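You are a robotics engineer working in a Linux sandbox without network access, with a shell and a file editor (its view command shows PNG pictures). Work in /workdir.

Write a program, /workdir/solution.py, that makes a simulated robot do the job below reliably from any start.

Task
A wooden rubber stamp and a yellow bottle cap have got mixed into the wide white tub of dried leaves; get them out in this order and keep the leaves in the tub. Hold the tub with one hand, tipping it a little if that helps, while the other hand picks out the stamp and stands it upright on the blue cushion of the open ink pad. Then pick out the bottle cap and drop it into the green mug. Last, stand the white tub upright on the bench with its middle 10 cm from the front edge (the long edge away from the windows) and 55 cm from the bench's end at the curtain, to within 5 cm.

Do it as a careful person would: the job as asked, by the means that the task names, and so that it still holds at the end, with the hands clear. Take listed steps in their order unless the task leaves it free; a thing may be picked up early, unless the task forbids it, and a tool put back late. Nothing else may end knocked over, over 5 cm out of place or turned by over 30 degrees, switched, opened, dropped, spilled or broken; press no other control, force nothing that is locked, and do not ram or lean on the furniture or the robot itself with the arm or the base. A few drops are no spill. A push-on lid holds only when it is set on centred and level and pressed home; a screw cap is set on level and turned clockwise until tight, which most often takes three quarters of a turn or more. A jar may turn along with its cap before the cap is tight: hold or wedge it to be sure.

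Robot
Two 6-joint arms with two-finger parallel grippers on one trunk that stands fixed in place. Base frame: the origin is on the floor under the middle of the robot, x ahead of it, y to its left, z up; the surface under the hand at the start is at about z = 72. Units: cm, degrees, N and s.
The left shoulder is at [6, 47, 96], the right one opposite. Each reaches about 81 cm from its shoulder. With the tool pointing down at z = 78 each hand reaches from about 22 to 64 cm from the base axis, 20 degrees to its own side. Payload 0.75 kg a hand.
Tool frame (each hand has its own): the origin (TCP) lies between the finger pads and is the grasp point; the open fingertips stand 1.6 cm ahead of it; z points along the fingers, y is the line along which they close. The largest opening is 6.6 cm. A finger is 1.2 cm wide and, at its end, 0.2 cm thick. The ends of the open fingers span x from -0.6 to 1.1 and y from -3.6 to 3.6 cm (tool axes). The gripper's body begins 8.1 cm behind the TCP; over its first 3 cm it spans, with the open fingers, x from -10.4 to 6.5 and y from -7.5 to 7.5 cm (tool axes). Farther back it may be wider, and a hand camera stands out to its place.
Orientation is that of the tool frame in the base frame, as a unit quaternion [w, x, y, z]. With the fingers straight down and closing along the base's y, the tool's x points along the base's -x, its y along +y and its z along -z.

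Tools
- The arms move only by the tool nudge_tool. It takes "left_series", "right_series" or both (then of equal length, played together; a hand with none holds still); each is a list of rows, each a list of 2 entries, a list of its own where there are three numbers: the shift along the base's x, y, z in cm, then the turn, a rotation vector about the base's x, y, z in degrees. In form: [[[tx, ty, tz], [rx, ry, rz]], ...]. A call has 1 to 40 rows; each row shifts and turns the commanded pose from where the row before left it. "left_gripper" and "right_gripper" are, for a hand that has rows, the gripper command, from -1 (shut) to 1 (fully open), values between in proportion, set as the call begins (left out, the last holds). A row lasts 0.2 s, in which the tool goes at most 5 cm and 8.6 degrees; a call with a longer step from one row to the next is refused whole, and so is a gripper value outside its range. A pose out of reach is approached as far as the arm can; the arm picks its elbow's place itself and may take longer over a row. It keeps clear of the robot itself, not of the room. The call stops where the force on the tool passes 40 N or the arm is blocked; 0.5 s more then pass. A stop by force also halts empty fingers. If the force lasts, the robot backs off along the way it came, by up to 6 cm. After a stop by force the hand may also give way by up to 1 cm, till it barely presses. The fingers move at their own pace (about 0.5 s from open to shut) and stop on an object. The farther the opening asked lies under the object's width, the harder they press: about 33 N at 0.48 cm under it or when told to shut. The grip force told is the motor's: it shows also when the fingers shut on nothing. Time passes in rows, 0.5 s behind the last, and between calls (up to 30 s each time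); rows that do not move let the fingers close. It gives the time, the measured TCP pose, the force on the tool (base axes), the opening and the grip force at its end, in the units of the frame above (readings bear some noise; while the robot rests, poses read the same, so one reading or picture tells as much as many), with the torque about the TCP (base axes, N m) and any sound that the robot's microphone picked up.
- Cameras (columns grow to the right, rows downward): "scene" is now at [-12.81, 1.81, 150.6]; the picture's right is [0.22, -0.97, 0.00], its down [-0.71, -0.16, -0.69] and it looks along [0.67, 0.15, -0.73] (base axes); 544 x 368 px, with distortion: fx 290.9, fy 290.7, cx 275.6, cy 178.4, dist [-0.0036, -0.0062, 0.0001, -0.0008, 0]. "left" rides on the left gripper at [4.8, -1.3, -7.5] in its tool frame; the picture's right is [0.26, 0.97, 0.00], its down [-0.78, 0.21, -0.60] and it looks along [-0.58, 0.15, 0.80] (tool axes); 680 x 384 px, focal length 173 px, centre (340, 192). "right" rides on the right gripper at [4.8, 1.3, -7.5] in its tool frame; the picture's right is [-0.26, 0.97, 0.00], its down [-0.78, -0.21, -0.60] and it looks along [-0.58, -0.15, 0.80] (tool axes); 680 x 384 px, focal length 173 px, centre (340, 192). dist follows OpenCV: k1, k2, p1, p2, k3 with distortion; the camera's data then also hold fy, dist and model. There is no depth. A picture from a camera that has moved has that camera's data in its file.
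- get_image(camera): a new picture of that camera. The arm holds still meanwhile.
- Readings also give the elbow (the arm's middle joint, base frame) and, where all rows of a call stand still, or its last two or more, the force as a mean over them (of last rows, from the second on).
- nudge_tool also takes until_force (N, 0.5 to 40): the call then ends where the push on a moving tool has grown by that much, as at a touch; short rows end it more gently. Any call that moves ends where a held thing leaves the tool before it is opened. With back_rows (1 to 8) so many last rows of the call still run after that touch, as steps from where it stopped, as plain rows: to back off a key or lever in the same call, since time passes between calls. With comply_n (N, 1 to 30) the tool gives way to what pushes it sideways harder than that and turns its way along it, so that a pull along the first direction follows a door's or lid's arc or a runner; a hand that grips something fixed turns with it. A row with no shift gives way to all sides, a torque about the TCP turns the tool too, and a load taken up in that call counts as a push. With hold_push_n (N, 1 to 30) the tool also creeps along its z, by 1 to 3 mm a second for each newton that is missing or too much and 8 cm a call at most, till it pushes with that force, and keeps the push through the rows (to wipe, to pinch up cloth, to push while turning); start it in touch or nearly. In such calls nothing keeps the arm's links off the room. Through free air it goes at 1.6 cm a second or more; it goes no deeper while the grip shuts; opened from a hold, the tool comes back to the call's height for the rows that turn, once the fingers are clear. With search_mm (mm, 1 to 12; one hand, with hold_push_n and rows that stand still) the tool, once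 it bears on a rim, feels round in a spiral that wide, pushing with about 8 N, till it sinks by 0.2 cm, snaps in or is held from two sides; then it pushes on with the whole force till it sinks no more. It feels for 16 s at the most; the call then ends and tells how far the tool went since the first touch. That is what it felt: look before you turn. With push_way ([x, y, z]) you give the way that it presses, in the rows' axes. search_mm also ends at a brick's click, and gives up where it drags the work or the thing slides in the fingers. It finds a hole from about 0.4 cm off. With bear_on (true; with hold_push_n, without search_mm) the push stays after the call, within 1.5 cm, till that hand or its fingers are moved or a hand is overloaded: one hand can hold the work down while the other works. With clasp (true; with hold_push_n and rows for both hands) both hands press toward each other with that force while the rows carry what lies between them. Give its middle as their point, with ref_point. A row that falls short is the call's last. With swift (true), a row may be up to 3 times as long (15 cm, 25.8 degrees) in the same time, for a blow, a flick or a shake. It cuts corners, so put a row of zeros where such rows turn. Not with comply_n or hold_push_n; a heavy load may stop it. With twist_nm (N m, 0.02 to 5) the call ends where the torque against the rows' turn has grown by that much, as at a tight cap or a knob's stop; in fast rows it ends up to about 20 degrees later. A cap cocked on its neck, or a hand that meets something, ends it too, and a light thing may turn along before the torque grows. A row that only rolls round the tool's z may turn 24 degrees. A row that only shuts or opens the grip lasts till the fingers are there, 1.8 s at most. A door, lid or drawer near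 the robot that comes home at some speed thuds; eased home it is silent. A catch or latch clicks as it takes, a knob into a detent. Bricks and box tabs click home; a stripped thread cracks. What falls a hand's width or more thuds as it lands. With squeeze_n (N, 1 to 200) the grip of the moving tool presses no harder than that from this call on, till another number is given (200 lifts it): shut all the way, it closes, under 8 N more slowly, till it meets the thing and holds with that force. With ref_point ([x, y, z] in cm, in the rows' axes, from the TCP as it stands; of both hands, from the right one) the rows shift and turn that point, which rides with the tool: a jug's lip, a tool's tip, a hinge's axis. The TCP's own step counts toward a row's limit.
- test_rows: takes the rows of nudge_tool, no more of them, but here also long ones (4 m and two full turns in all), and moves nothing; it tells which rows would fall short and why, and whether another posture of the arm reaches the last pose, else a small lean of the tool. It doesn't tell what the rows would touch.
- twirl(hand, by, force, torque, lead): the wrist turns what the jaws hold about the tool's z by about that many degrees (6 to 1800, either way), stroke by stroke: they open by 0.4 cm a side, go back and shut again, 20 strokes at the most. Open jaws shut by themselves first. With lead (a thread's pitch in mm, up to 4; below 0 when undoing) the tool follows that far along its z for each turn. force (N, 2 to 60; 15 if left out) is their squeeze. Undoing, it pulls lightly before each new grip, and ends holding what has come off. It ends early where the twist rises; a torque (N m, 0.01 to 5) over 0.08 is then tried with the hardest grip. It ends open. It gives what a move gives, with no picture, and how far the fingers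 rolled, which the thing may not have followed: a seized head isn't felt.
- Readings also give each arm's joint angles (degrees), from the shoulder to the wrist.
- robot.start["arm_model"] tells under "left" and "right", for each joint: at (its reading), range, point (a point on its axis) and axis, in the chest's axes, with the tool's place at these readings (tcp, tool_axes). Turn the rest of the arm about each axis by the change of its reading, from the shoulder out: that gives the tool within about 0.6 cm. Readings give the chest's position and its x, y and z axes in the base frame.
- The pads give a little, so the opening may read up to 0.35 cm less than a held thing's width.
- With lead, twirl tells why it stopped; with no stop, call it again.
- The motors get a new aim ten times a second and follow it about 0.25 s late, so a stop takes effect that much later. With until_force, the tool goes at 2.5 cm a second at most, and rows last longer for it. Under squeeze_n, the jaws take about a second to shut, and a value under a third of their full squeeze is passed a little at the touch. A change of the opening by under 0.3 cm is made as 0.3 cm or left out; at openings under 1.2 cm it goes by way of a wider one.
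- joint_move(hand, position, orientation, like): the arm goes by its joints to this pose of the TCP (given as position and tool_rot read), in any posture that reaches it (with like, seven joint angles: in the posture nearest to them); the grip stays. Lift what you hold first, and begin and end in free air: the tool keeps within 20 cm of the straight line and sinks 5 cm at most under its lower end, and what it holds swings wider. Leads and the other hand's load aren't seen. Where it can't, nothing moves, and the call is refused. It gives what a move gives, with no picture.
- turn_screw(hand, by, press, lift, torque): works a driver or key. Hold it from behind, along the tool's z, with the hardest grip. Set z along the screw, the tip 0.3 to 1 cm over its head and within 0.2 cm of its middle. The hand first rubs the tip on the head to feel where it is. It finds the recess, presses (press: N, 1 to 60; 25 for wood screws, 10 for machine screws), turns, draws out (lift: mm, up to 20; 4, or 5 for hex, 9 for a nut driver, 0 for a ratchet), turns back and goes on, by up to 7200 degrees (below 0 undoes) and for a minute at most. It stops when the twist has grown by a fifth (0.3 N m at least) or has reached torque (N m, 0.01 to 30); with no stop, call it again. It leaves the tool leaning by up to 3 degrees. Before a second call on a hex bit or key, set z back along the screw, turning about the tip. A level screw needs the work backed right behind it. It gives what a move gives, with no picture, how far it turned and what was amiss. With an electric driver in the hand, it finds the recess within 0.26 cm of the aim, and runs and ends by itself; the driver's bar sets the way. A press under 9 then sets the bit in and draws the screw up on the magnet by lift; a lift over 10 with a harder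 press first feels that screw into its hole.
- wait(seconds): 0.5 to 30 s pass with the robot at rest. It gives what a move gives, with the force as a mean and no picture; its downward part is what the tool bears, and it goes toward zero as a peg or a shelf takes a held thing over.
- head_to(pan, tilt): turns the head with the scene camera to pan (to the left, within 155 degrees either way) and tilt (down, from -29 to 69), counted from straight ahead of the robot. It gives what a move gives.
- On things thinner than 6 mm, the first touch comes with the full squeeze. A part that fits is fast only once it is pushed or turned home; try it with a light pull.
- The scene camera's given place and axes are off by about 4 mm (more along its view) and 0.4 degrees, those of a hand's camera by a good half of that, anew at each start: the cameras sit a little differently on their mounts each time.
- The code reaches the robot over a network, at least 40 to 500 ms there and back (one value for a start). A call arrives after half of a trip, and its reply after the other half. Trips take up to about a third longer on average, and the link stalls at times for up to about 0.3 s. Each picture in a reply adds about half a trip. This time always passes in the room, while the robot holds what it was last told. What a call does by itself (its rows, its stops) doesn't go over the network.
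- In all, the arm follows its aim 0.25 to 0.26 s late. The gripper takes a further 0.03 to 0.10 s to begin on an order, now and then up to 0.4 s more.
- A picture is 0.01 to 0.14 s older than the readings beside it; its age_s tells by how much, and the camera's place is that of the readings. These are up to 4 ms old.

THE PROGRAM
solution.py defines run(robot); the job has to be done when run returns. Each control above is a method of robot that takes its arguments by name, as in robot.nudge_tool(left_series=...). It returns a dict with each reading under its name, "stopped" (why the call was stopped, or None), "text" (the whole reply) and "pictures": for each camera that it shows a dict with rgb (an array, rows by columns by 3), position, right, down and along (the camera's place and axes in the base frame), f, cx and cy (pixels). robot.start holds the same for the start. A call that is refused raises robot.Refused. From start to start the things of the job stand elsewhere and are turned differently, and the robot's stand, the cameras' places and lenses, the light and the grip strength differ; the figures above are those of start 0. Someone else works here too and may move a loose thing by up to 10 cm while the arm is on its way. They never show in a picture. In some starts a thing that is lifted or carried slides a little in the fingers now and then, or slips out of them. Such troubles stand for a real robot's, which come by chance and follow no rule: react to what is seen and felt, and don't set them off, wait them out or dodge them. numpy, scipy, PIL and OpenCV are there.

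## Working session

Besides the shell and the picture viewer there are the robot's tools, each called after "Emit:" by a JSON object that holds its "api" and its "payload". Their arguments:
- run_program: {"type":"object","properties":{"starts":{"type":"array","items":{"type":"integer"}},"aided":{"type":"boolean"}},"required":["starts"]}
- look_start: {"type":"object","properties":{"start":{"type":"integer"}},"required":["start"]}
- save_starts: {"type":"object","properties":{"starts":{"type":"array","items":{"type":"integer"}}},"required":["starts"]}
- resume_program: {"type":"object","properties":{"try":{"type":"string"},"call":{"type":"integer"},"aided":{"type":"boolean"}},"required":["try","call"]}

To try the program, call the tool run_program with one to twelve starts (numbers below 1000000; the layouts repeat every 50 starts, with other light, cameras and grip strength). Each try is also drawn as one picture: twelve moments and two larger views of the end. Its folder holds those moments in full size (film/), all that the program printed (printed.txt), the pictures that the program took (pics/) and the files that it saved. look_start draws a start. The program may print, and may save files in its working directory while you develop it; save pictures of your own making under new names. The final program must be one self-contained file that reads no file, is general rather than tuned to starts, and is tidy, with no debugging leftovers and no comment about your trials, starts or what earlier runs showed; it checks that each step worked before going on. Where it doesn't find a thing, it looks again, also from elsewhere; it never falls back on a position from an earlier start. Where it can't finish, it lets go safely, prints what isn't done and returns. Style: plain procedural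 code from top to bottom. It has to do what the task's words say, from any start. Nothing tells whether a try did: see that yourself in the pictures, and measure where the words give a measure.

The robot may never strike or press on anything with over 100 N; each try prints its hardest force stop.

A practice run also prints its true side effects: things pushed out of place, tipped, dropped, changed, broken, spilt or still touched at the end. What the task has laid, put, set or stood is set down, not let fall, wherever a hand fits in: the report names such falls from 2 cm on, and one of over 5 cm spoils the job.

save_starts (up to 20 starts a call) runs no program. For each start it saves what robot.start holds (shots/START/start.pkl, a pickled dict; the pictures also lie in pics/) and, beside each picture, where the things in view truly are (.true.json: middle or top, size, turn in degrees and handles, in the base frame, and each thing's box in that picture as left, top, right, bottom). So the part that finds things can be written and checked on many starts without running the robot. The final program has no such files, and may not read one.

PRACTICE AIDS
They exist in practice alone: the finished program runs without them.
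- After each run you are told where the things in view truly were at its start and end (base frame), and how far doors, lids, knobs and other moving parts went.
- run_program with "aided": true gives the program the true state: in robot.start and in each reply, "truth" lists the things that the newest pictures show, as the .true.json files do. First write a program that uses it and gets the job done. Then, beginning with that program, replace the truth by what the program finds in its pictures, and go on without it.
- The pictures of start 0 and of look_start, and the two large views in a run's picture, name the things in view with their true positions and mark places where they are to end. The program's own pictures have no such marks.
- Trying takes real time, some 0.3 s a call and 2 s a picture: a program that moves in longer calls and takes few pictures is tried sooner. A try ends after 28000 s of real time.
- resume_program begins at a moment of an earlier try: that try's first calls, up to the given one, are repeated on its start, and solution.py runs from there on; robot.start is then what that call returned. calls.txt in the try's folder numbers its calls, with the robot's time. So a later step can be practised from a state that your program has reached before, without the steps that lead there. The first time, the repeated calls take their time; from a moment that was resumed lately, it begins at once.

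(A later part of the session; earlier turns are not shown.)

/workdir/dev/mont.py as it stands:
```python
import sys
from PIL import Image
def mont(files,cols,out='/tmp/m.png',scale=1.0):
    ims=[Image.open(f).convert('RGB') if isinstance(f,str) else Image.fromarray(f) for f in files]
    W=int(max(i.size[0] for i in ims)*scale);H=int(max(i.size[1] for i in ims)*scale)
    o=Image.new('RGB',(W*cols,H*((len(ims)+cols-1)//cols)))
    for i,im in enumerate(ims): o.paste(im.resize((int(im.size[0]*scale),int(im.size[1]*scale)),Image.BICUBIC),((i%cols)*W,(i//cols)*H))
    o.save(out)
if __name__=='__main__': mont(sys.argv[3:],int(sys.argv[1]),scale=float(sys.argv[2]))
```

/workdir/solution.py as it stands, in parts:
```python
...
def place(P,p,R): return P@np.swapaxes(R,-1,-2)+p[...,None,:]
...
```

View /tmp/m.png

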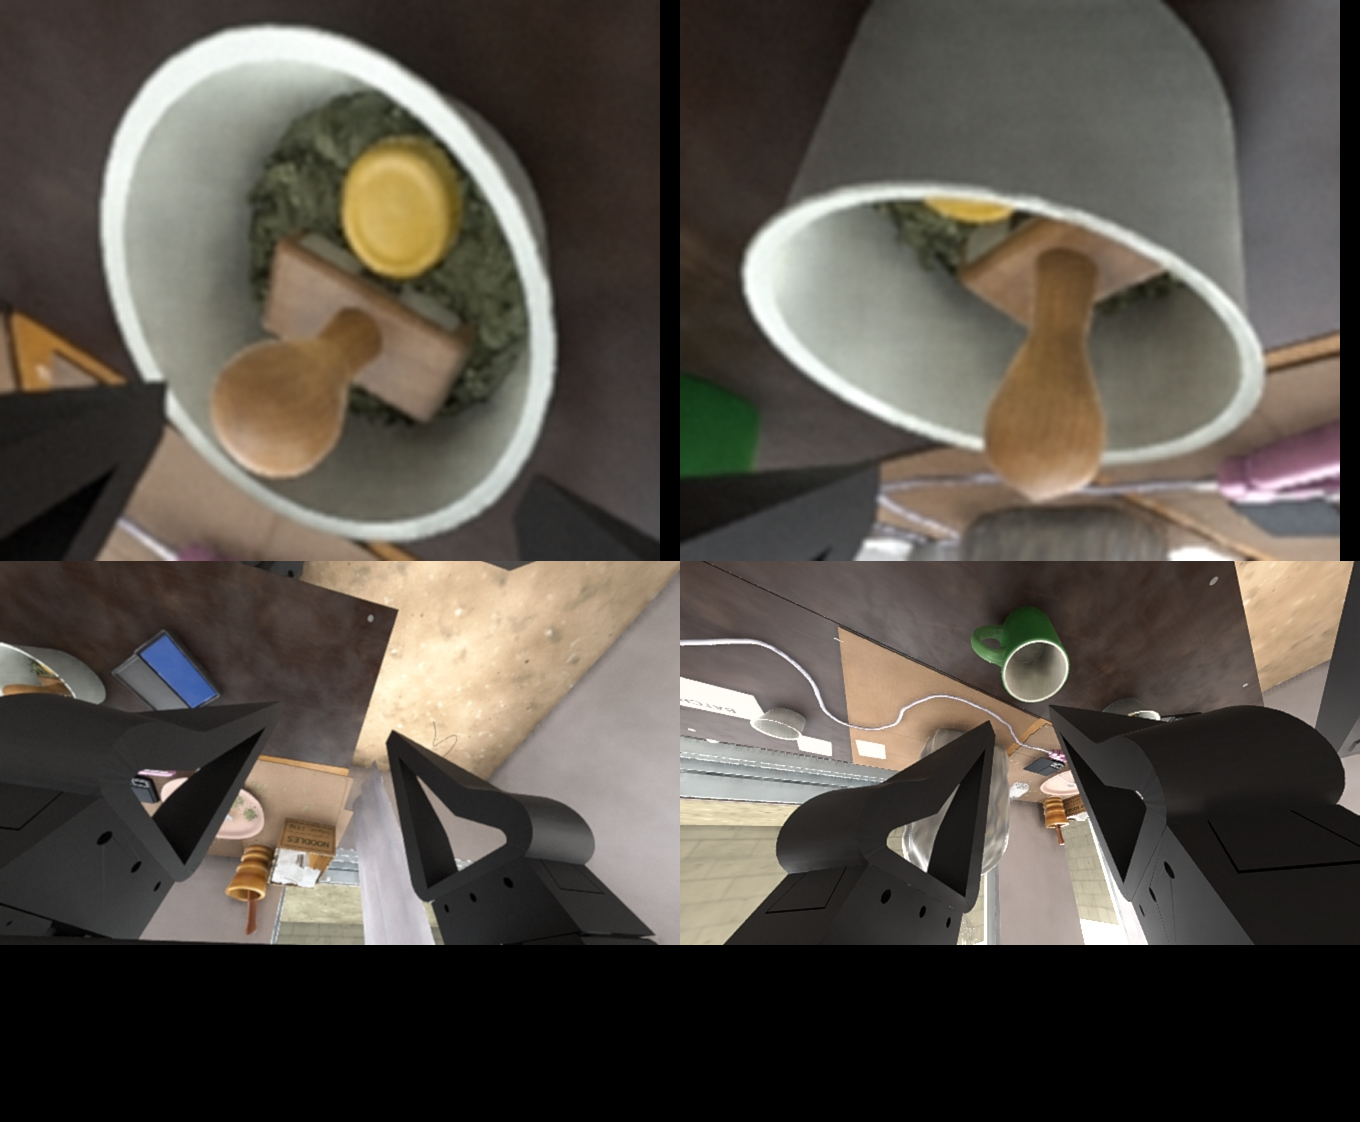

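```bash
mkdir -p /workdir/src && cd /workdir && cat > src/10_geometry.py <<'E'
"""Get a rubber stamp and a bottle cap out of a tub of leaves, then stand the tub at its place.

Lengths are in cm and angles in degrees. A pose is a 4 x 4 matrix in the base frame, and most
geometry functions take whole arrays of poses. `job` holds the robot, its last readings and what
has been seen of the things so far.
"""
from types import SimpleNamespace

import cv2
import numpy as np
from scipy.optimize import least_squares
from scipy.spatial.transform import Rotation

# The robot. Joints: waist, shoulder, elbow, forearm roll, wrist pitch, wrist roll.
HANDS = ('left', 'right')
OTHER = {'left': 'right', 'right': 'left'}
SIDE = {'left': 1, 'right': -1}
SHOULDER = {'left': (6, 47, 96), 'right': (6, -47, 96)}
UPPER_ARM, FOREARM, WRIST_TO_TCP = 30.59, 30.0, 19.97
JOINT_FRICTION = np.array([0.2, 1.0, 0.5, 0.25, 0.25, 0.25])  # how far a joint trails its aim
JOINT_DOUBT = np.array([0.7, 1.2, 1.5, 2.0, 2.5, 2.0])        # how far its reading may be off
FULL_OPENING, TIP = 6.6, 1.6
PLATFORM_FRONT, PLATFORM_TOP = 18.0, 83.3

# The things. Heights are counted from the bench top.
BENCH = 72.0
GOAL_FROM_FRONT, GOAL_FROM_END = 10.0, 55.0
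TUB_RADIUS, TUB_HEIGHT, TUB_WALL, TUB_SLOPE, TUB_FLOOR = 5.9, 5.6, 0.5, 12.5, 0.4
MUG_RADIUS, MUG_HEIGHT = 3.9, 9.5
CUSHION_SIZE, CUSHION_HEIGHT = (9.6, 5.8), 1.4
KNOB_RADIUS, KNOB_HEIGHT = 1.6, 6.2
CAP_RADIUS, CAP_HEIGHT = 1.6, 1.3


class Unfinished(Exception):
    """A step could not be done, although it was tried again."""


# ---------------------------------------------------------------------------------- geometry

def over(x):
    return np.maximum(x, 0)


def norm(v):
    return np.sqrt((np.asarray(v) ** 2).sum(-1))


def wrap(angle, period=360):
    return (angle + period / 2) % period - period / 2


def azimuth(v):
    return np.degrees(np.arctan2(v[..., 1], v[..., 0]))


def shift(x, y, z):
    x, y, z = np.broadcast_arrays(x, y, z)
    pose = np.tile(np.eye(4), x.shape + (1, 1))
    pose[..., :3, 3] = np.stack([x, y, z], -1)
    return pose


def turn(axis, angle):
    angle = np.radians(angle)
    i, j = {'x': (1, 2), 'y': (2, 0), 'z': (0, 1)}[axis]
    pose = np.tile(np.eye(4), np.shape(angle) + (1, 1))
    pose[..., i, i] = pose[..., j, j] = np.cos(angle)
    pose[..., j, i] = np.sin(angle)
    pose[..., i, j] = -np.sin(angle)
    return pose


def twist(x, y, z):
    return turn('z', z) @ turn('y', y) @ turn('x', x)


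def place_of(pose):
    return pose[..., :3, 3]


def at(point):
    return shift(*np.moveaxis(np.asarray(point, float), -1, 0))


def yaw_of(pose):
    return azimuth(pose[..., :3, 0])


def tilt_of(pose):
    return np.degrees(np.arccos(np.clip(pose[..., 2, 2], -1, 1)))


def apply(pose, points):
    return points @ np.swapaxes(pose[..., :3, :3], -1, -2) + pose[..., None, :3, 3]


def inverse(pose):
    return np.linalg.inv(pose)


def rotation_between(a, b):
    """The rotation vector, about the base's axes, that turns pose a into pose b."""
    turned = b[..., :3, :3] @ np.swapaxes(a[..., :3, :3], -1, -2)
    return Rotation.from_matrix(turned).as_rotvec(degrees=True)


def blend(a, b, shares):
    """Poses on the straight way from a to b."""
    poses = at(place_of(a) + np.outer(shares, place_of(b) - place_of(a)))
    turns = Rotation.from_rotvec(np.outer(shares, rotation_between(a, b)), degrees=True)
    poses[:, :3, :3] = turns.as_matrix() @ a[:3, :3]
    return poses


def pointing(heading, tilt, roll=0):
    """A tool tilted from straight down toward a heading; unrolled, its camera is underneath."""
    return turn('z', heading) @ turn('y', 180 - tilt) @ turn('z', roll)


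def tool_pose(hand, joints):
    q = np.moveaxis(joints, -1, 0)
    return (at(SHOULDER[hand]) @ turn('z', q[0]) @ turn('y', q[1]) @ shift(0, 0, UPPER_ARM)
            @ turn('y', q[2]) @ shift(0, 0, FOREARM)
            @ turn('z', q[3]) @ turn('y', q[4]) @ turn('z', q[5]) @ shift(0, 0, WRIST_TO_TCP))


def wrist_of(hand, pose):
    """The wrist's place as seen from the shoulder."""
    return place_of(pose) - WRIST_TO_TCP * pose[..., :3, 2] - SHOULDER[hand]


def joints_for(hand, pose):
    wrist = wrist_of(hand, pose)
    reach = np.clip(norm(wrist), 5, UPPER_ARM + FOREARM - 0.01)
    line = np.degrees(np.arccos(wrist[..., 2] / norm(wrist)))
    excess = UPPER_ARM ** 2 - FOREARM ** 2
    above = np.degrees(np.arccos((reach ** 2 + excess) / (2 * UPPER_ARM * reach)))
    below = np.degrees(np.arccos((reach ** 2 - excess) / (2 * FOREARM * reach)))
    rest = turn('y', -line - below) @ turn('z', -azimuth(wrist)) @ pose
    return np.stack([azimuth(wrist), line - above, above + below, azimuth(rest[..., :3, 2]),
                     tilt_of(rest), 180 - azimuth(rest[..., 2, :3]) % 360], -1)


def minimise(cost, low, high, samples=1200, rounds=14):
    """Random search in a box that closes in on its best finds; gives the best and its cost."""
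    rng = np.random.default_rng(0)
    low, high = np.array(low, float), np.array(high, float)
    tried = rng.uniform(low, high, (samples, len(low)))
    costs = cost(*tried.T)
    for k in range(rounds):
        best = np.argsort(costs)[:max(6, int(samples / 20 * 0.78 ** k))]
        noise = rng.normal(size=(samples // 6, len(low))) * (high - low) * 0.1 * 0.78 ** k
        fresh = np.clip(tried[rng.choice(best, len(noise))] + noise, low, high)
        tried, costs = np.vstack([tried[best], fresh]), np.r_[costs[best], cost(*fresh.T)]
    return tried[costs.argmin()], costs.min()


def circle(radius, z=0.0, count=16):
    angles = np.linspace(0, 2 * np.pi, count, endpoint=False)
    return np.column_stack([radius * np.cos(angles), radius * np.sin(angles), np.full(count, z)])


def box_edges(low, high, spacing=100):
    """Points along the edges of a box."""
    lines = [np.linspace(a, b, int(np.ceil((b - a) / spacing)) + 1) for a, b in zip(low, high)]
    grid = np.stack(np.meshgrid(*lines), -1).reshape(-1, 3)
    return grid[((grid == low) | (grid == high)).sum(1) >= 2]

E
cat > src/20_vision.py <<'E'

# ------------------------------------------------------------------------------------ vision

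def ring_outline(radius):
    return circle(radius, count=72), circle(1, count=72)


def rectangle_outline(length, width):
    along = np.linspace(-0.44, 0.44, 18)
    points, normals = [], []
    for sign in (1, -1):
        points += [(a * length, sign * width / 2, 0) for a in along]
        points += [(sign * length / 2, a * width, 0) for a in along]
        normals += [(0, sign, 0)] * len(along) + [(sign, 0, 0)] * len(along)
    return np.array(points), np.array(normals, float)


def ramp(x, zero, one):
    return np.clip((x - zero) / (one - zero), 0, 1)


def colour_map(rgb, colour):
    """How much each pixel has of a colour, from 0 to 1."""
    r, g, b = np.moveaxis(rgb.astype(np.float32), -1, 0)
    if colour == 'white':
        return np.minimum(np.minimum(r, g), b) / 255
    if colour == 'blue':
        return over(b - np.maximum(1.25 * r, g)) / (np.maximum(b, 110))
    if colour == 'green':
        return ramp((g - np.maximum(r, b)) / (g + 20), 0.15, 0.3)
    hue, strength = 60 * (g - b) / np.maximum(r - b, 1), (r - b) / (r + 25)
    if colour == 'yellow':
        return ramp(hue, 35, 41) * ramp(hue, 64, 58) * ramp(strength, 0.36, 0.5) * ramp(r, 50, 80)
    return (ramp(hue, 8, 16) * ramp(hue, 42, 36) * ramp(strength, 0.17, 0.29) * ramp(r, 55, 85))


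# Things that are found by a level outline: its colour, its shape and its height.
OUTLINES = {'tub': ('white', ring_outline(TUB_RADIUS), TUB_HEIGHT),
            'mug': ('white', ring_outline(MUG_RADIUS), MUG_HEIGHT),
            'pad': ('blue', rectangle_outline(*CUSHION_SIZE), CUSHION_HEIGHT)}

# Things that are found by their silhouette, as convex parts. The stamp's origin is the middle of
# its knob and its x runs along the block; the mug's is the middle of the rim, x to the handle.
STAMP_PARTS = [box_edges((-3.1, -1.3, -5.3), (3.1, 1.3, -4.1)),
               np.vstack([circle(0.72, -4.1), circle(0.72, -2.6)]),
               np.vstack([circle(0.72, -2.6)] + [circle(np.sqrt(KNOB_RADIUS ** 2 - z * z), z)
                                                 for z in (-0.6, 0, 0.6, 1.1, 1.5)])]
CAP_PARTS = [np.vstack([circle(CAP_RADIUS, z * CAP_HEIGHT) for z in (-0.5, 0.5)])]
HANDLE_PARTS = [box_edges((6.3, -0.6, -7), (7.6, 0.6, -1.8)),
                box_edges((4.2, -0.6, -2.2), (7, 0.6, -1.2))]


def view_of(picture, correction=np.eye(4)):
    camera = at(picture['position'])
    camera[:3, :3] = np.column_stack([picture['right'], picture['down'], picture['along']])
    return SimpleNamespace(rgb=np.asarray(picture['rgb']), camera=correction @ camera,
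                           focal=np.array([picture['f'], picture.get('fy', picture['f'])]),
                           centre=np.array([picture['cx'], picture['cy']]),
                           dist=picture.get('dist', (0, 0)))


def project(view, points):
    local = (points - place_of(view.camera)) @ view.camera[:3, :3]
    flat = local[..., :2] / np.maximum(local[..., 2:], 0.1)
    square = np.minimum((flat ** 2).sum(-1, keepdims=True), 2)
    return flat * (1 + view.dist[0] * square + view.dist[1] * square ** 2) * view.focal + view.centre


def sample(image, pixels, outside=np.nan):
    """The image's values between its pixels."""
    flat = pixels.reshape(-1, 2).astype(np.float32)
    grid = np.resize(flat, (len(flat) // 1000 + 1, 1000, 2))
    values = cv2.remap(image, grid, None, cv2.INTER_LINEAR, borderValue=outside)
    return values.ravel()[:len(flat)].reshape(pixels.shape[:-1])


def search_outline(view, image, outline, around, span, heights, yaws):
    """The level poses near a point at which an outline has the best contrast, the best first."""
    points, normals = outline[0][::2], outline[1][::2]
    xs, ys = (np.arange(-s, s + 0.01, 0.3) for s in np.broadcast_to(span, 2))
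    grid = np.stack(np.meshgrid(xs, ys, heights), -1).reshape(-1, 3) + around
    best, best_yaw = np.zeros(len(grid)), np.zeros(len(grid))
    for yaw in yaws:
        inner, outer = (sample(image, project(view, grid[:, None] + apply(turn('z', yaw), ring)))
                        for ring in (points - 0.25 * normals, points + 0.55 * normals))
        score = np.sqrt(np.clip(np.nan_to_num(inner - outer), 0, 0.4)).mean(1)
        best_yaw[score > best] = yaw
        best = np.maximum(best, score)
    found = []
    for _ in range(3):
        k = best.argmax()
        found.append(at(grid[k]) @ turn('z', best_yaw[k]))
        best[norm(grid[:, :2] - grid[k, :2]) < 1.5] = 0
    return found


def refine_outline(view, image, outline, pose, doubt):
    """Fit an outline to the edges near it; gives its pose and the share of it that was seen.

    `doubt` tells how far its height and its tilt may be off.
    """
    points, normals = outline
    scale = view.focal[0] / norm(place_of(pose) - place_of(view.camera))
    change = np.zeros(6)

    def moved(change):
        return at(place_of(pose) + change[:3]) @ twist(*change[3:]) @ turn('z', yaw_of(pose))

    for reach in (0.6, 0.35, 0.2):
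        pixels = project(view, apply(moved(change), points))
        along = project(view, apply(moved(change), points + 0.1 * normals @ turn('z', 90)[:3, :3]))
        across = (along - pixels)[:, ::-1] * (1, -1) / (norm(along - pixels)[:, None] + 1e-9)
        across *= np.sign(((pixels - pixels.mean(0)) * across).sum())
        steps = np.linspace(-1, 1, 41) * max(reach * scale, 1.5)
        probes = pixels[:, None] + steps[:, None] * across[:, None]
        drop = np.nan_to_num(sample(image, probes - 0.8 * across[:, None])
                             - sample(image, probes + 0.8 * across[:, None]))
        best = drop.argmax(1)
        good = (drop.max(1) > 0.06) & (best > 0) & (best < len(steps) - 1)
        edges = probes[np.arange(len(points)), best]

        def misses(change):
            off = ((project(view, apply(moved(change), points)) - edges) * across).sum(1)
            return np.r_[off[good] / 0.4, change / (5, 5, doubt[0], doubt[1], doubt[1], 20)]

        fit = least_squares(misses, change, loss='cauchy', max_nfev=30)
        change = fit.x
    return moved(change), (abs(fit.fun[:-6]) < 2).sum() / len(points)


def find_outline(view, name, around, span, by_hand):
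    """The pose of the tub's rim, the mug's rim or the cushion, and the share of it that was seen."""
    colour, outline, _ = OUTLINES[name]
    image = colour_map(view.rgb, colour)
    starts = search_outline(view, image, outline, around, span, (-1, 0, 1) if by_hand else (0,),
                            np.arange(0, 180, 10) if name == 'pad' else (0,))
    fits = [refine_outline(view, image, outline, pose, (2, 4) if by_hand else (0.05, 0.3))
            for pose in starts]
    return max(fits, key=lambda fit: fit[1])


def close_up(view, target, radius, colour):
    """A colour map as a camera in the same place would show it, looking straight at a target."""
    eye = place_of(view.camera)
    line = target - eye
    camera = at(eye) @ turn('z', azimuth(line)) @ turn('y', np.degrees(np.arccos(line[2] / norm(line))))
    size = int(14 * radius)
    focal = size / 2 * norm(line) / radius
    pixels = np.stack(np.meshgrid(np.arange(size), np.arange(size)), -1) - size / 2
    rays = apply(camera, np.dstack([pixels, np.full((size, size), focal)]).reshape(-1, 3))
    image = sample(colour_map(view.rgb, colour), project(view, rays)).reshape(size, size)
    return SimpleNamespace(image=image, camera=camera, focal=focal, centre=size / 2, dist=(0, 0))


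def silhouette(view, parts):
    """The mask of convex parts whose corners are given as pixels."""
    mask = np.zeros(view.image.shape, np.uint8)
    for corners in parts:
        cv2.fillConvexPoly(mask, cv2.convexHull(np.int32(np.clip(corners, -999, 999) * 16)), 1, shift=4)
    return mask


def fit_solid(view, parts, pose_for, low, high, samples=900):
    """Fit a solid's silhouette to a close-up; gives its pose and the share that has the colour."""
    reward = np.nan_to_num(1.6 * view.image - 0.6)

    def cost(*values):
        poses = pose_for(*values)
        corners = zip(*[project(view, apply(poses, part)) for part in parts])
        return np.array([-(reward * silhouette(view, each)).sum() for each in corners])

    pose = pose_for(*minimise(cost, low, high, samples)[0])
    mask = silhouette(view, [project(view, apply(pose, part)) for part in parts])
    return pose, np.nansum(view.image * mask) / max(mask.sum(), 1)


def top_view(view, image, xs, ys, z):
    """An image laid onto a level plane: rows along x, columns along y."""
    grid = np.stack(np.meshgrid(xs, ys, [z], indexing='ij'), -1)[:, :, 0]
    return sample(image, project(view, grid))

E
cat > build.py <<'E'
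import glob,sys,re
src=''.join(open(f).read() for f in sorted(glob.glob('/workdir/src/[0-9]*.py')))
open('/workdir/dev/sol_dev.py','w').write(src)
final='--final' in sys.argv
if final:
    src=re.sub(r'(?ms)^#D\{.*?^#D\}\n','',src)
    src=''.join(l for l in src.splitlines(True) if not l.rstrip().endswith('#D'))
if '--lib' not in sys.argv: open('/workdir/solution.py','w').write(src.rstrip()+'\n')
print('lines',src.count('\n'))
E
python build.py --lib && cat > dev/t1.py <<'E'
import sys,pickle,time; sys.path.insert(0,'/workdir/dev'); sys.path.insert(0,'/workdir')
from sol_dev import *
from mont import mont
np.set_printoptions(precision=2,suppress=True,linewidth=160)
q=np.array([-50,20,80,30,60,-120.]); print(joints_for('left',tool_pose('left',q)))
L=pickle.load(open('runs/005_start1/log.pkl','rb'))
ims=[]
def draw(v,pts,col,im):
    for u in project(v,pts): cv2.circle(im,tuple(np.int32(u*16*2+8)),16,col,-1,cv2.LINE_AA,4)
for i,name,xy in [(1,'tub',(44.6,-3.9)),(2,'tub',(44.6,-3.9)),(3,'tub',(44.6,-3.9)),(4,'tub',(44.6,-3.9)),(5,'tub',(44.6,-3.9)),(10,'tub',(44.6,-3.9)),(11,'tub',(44.6,-3.9)),(12,'tub',(44.6,-3.9)),(7,'tub',(44.6,-3.9)),(8,'pad',(39.5,16)),(9,'pad',(39.5,16)),(13,'mug',(43.7,-34.4)),(14,'mug',(43.7,-34.4))]:
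    v=view_of(L[i][2]); t=time.time()
    P,sh=find_outline(v,name,np.r_[xy,72+OUTLINES[name][2]],12 if name=='mug' else 4,True)
    print(i,name,place_of(P),'tilt',np.degrees(P[:2,2]),'yaw',round(yaw_of(P)),round(sh,2),round(time.time()-t,2))
    im=cv2.resize(v.rgb,None,fx=2,fy=2,interpolation=cv2.INTER_CUBIC); draw(v,apply(P,OUTLINES[name][1][0]),(255,0,0),im)
    if name=='tub':
        t=time.time()
        cu=close_up(v,apply(P,np.array([[0,0,-2.]]))[0],8,'wood')
        S,s=fit_solid(cu,STAMP_PARTS,lambda x,y,a:P@shift(x,y,1.0)@turn('z',a),(-3,-3,-180),(3,3,0))
        cu=close_up(v,apply(P,np.array([[0,0,-4.]]))[0],6,'yellow')
        C,c=fit_solid(cu,CAP_PARTS,lambda x,y:P@shift(x,y,-4.55),(-3.5,-3.5),(3.5,3.5),300)
        print('    stamp',place_of(inverse(P)@S),round(yaw_of(S)),round(s,2),'cap',place_of(inverse(P)@C),round(c,2),round(time.time()-t,2))
        for T,parts in ((S,STAMP_PARTS),(C,CAP_PARTS)):
            for part in parts: cv2.polylines(im,[cv2.convexHull(np.int32(project(v,apply(T,part))*32+8))],True,(0,255,255),1,cv2.LINE_AA,4)
    u=np.int32(project(v,place_of(P))*2); x0=int(np.clip(u[0]-170,0,1020)); y0=int(np.clip(u[1]-170,0,400))
    ims.append(im[y0:y0+340,x0:x0+340])
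mont(ims[:12],4)
E
python dev/t1.py
```

```text
lines 350
[ -50.   20.   80.   30.   60. -120.]
1 tub [44.41 -5.2  78.6 ] tilt [-0.02  3.69] yaw 0 0.99 0.16
    stamp [1.1 0.2 1. ] -86 0.82 cap [-1.73 -0.73 -4.55] 0.67 0.15
2 tub [44.16 -5.01 78.45] tilt [0.09 3.95] yaw -1 0.92 0.19
    stamp [1.11 0.09 1.  ] -82 0.75 cap [-1.82 -0.59 -4.55] 0.72 0.15
3 tub [44.1  -4.91 78.12] tilt [-0.39  3.41] yaw 0 0.88 0.12
    stamp [1.05 0.16 1.  ] -87 0.91 cap [-2.2  -0.55 -4.55] 0.84 0.15
4 tub [44.55 -5.02 78.35] tilt [-0.3   3.98] yaw 1 0.97 0.17
    stamp [1.12 0.14 1.  ] -85 0.79 cap [-1.89 -0.27 -4.55] 0.76 0.14
5 tub [42.74 -4.05 76.93] tilt [4.09 0.87] yaw 1 0.85 0.17
    stamp [ 2.65 -2.15  1.  ] -43 0.84 cap [ 0.43 -3.31 -4.55] 0.09 0.14
10 tub [44.06 -4.31 77.22] tilt [0.07 1.93] yaw 0 1.0 0.17
    stamp [1.09 0.26 1.  ] -89 0.9 cap [-1.92  0.2  -4.55] 0.75 0.14
11 tub [43.91 -3.91 77.11] tilt [-0.15  1.05] yaw 1 0.92 0.17
    stamp [1.23 0.36 1.  ] -89 0.86 cap [-1.35  0.86 -4.55] 0.48 0.14
12 tub [44.11 -3.85 77.31] tilt [0.29 1.4 ] yaw 0 0.83 0.15
    stamp [1.13 0.19 1.  ] -91 0.91 cap [-1.96 -0.05 -4.55] 0.83 0.14
7 tub [42.93 -3.71 76.42] tilt [3.55 1.14] yaw 1 0.67 0.12
    stamp [ 2.98 -2.99  1.  ] -50 0.65 cap [ 3.34 -3.42 -4.55] 0.0 0.14
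8 pad [39.29 14.84 74.4 ] tilt [-2.91  6.22] yaw 39 0.9 0.3
9 pad [41.52 17.41 75.74] tilt [-7.19  3.03] yaw 42 0.97 0.32
13 mug [ 42.72 -32.88  81.3 ] tilt [-0.22  0.75] yaw 0 1.0 0.31
14 mug [ 50.33 -43.61  80.73] tilt [7.   2.54] yaw 4 0.28 0.23
```

View /tmp/m.png

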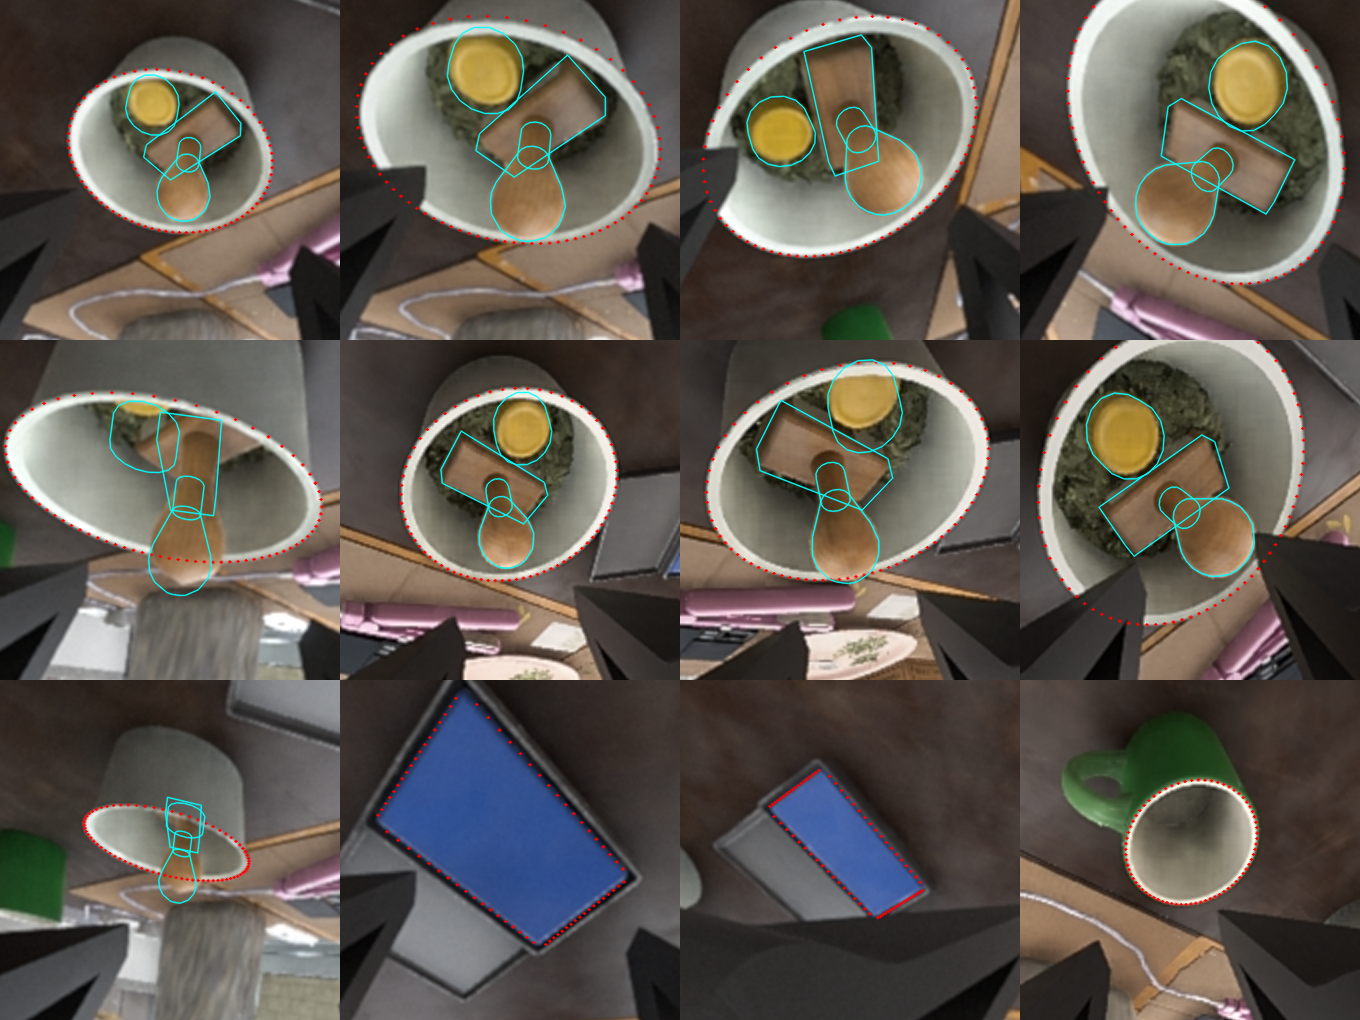

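```bash
cd /workdir && cat > dev/t2.py <<'E'
import sys,pickle,time; sys.path.insert(0,'/workdir/dev'); sys.path.insert(0,'/workdir')
from sol_dev import *
from mont import mont
np.set_printoptions(precision=2,suppress=True,linewidth=160)
L=pickle.load(open('runs/005_start1/log.pkl','rb'))
V=[]
for i in (1,2,3,4,10,12):
    v=view_of(L[i][2]); P,sh=find_outline(v,'tub',np.r_[44.6,-3.9,77.6],4,True)
    V.append((P,close_up(v,apply(P,np.array([[0,0,-4.]]))[0],6,'yellow'),close_up(v,apply(P,np.array([[0,0,-2.]]))[0],8,'wood')))
def score(k,parts,T):
    s=0
    for P,*cu in V:
        c=cu[k]; s+=(np.nan_to_num(2*c.image-1)*silhouette(c,[project(c,apply(P@T,p)) for p in parts])).sum()
    return s
f=lambda x,y,r,z0,z1:-score(0,[np.vstack([circle(r,z0),circle(r,z1)])],shift(x,y,-3.9))
print(minimise(lambda *v:np.array([f(*a) for a in zip(*v)]),(-2.8,-.6,1.2,-1.3,-.3),(-1.8,.4,1.8,0,.3),600,20))
def parts(l,w,z0,z1,rn,zn,R): return [box_edges((-l,-w,z0),(l,w,z1)),np.vstack([circle(rn,z1),circle(rn,zn)]),np.vstack([circle(rn,zn)]+[circle(R*np.sqrt(1-z*z),z*R) for z in(-.4,0,.4,.7,.94)])]
g=lambda x,y,z,a,*d:-score(1,parts(*d),shift(x,y,z)@turn('z',a))
print(minimise(lambda *v:np.array([g(*a) for a in zip(*v)]),(.7,-.1,.6,-93,2.7,1,-5.8,-4.5,.5,-3.2,1.4),(1.3,.5,1.3,-83,3.3,1.6,-4.6,-3.7,.9,-2,1.7),1200,22))
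mont([np.uint8(np.nan_to_num(c.image)*255)[...,None].repeat(3,2) for k in (1,2) for c in [v[k] for v in V]],6,scale=2)
E
python dev/t2.py
```

```text
(array([-2.22, -0.12,  1.53, -0.01,  0.07]), np.float32(-1842.979))
(array([  1.03,   0.18,   0.93, -87.33,   2.91,   1.32,  -4.68,  -4.28,   0.63,  -2.57,   1.58]), np.float32(-5535.0703))
```

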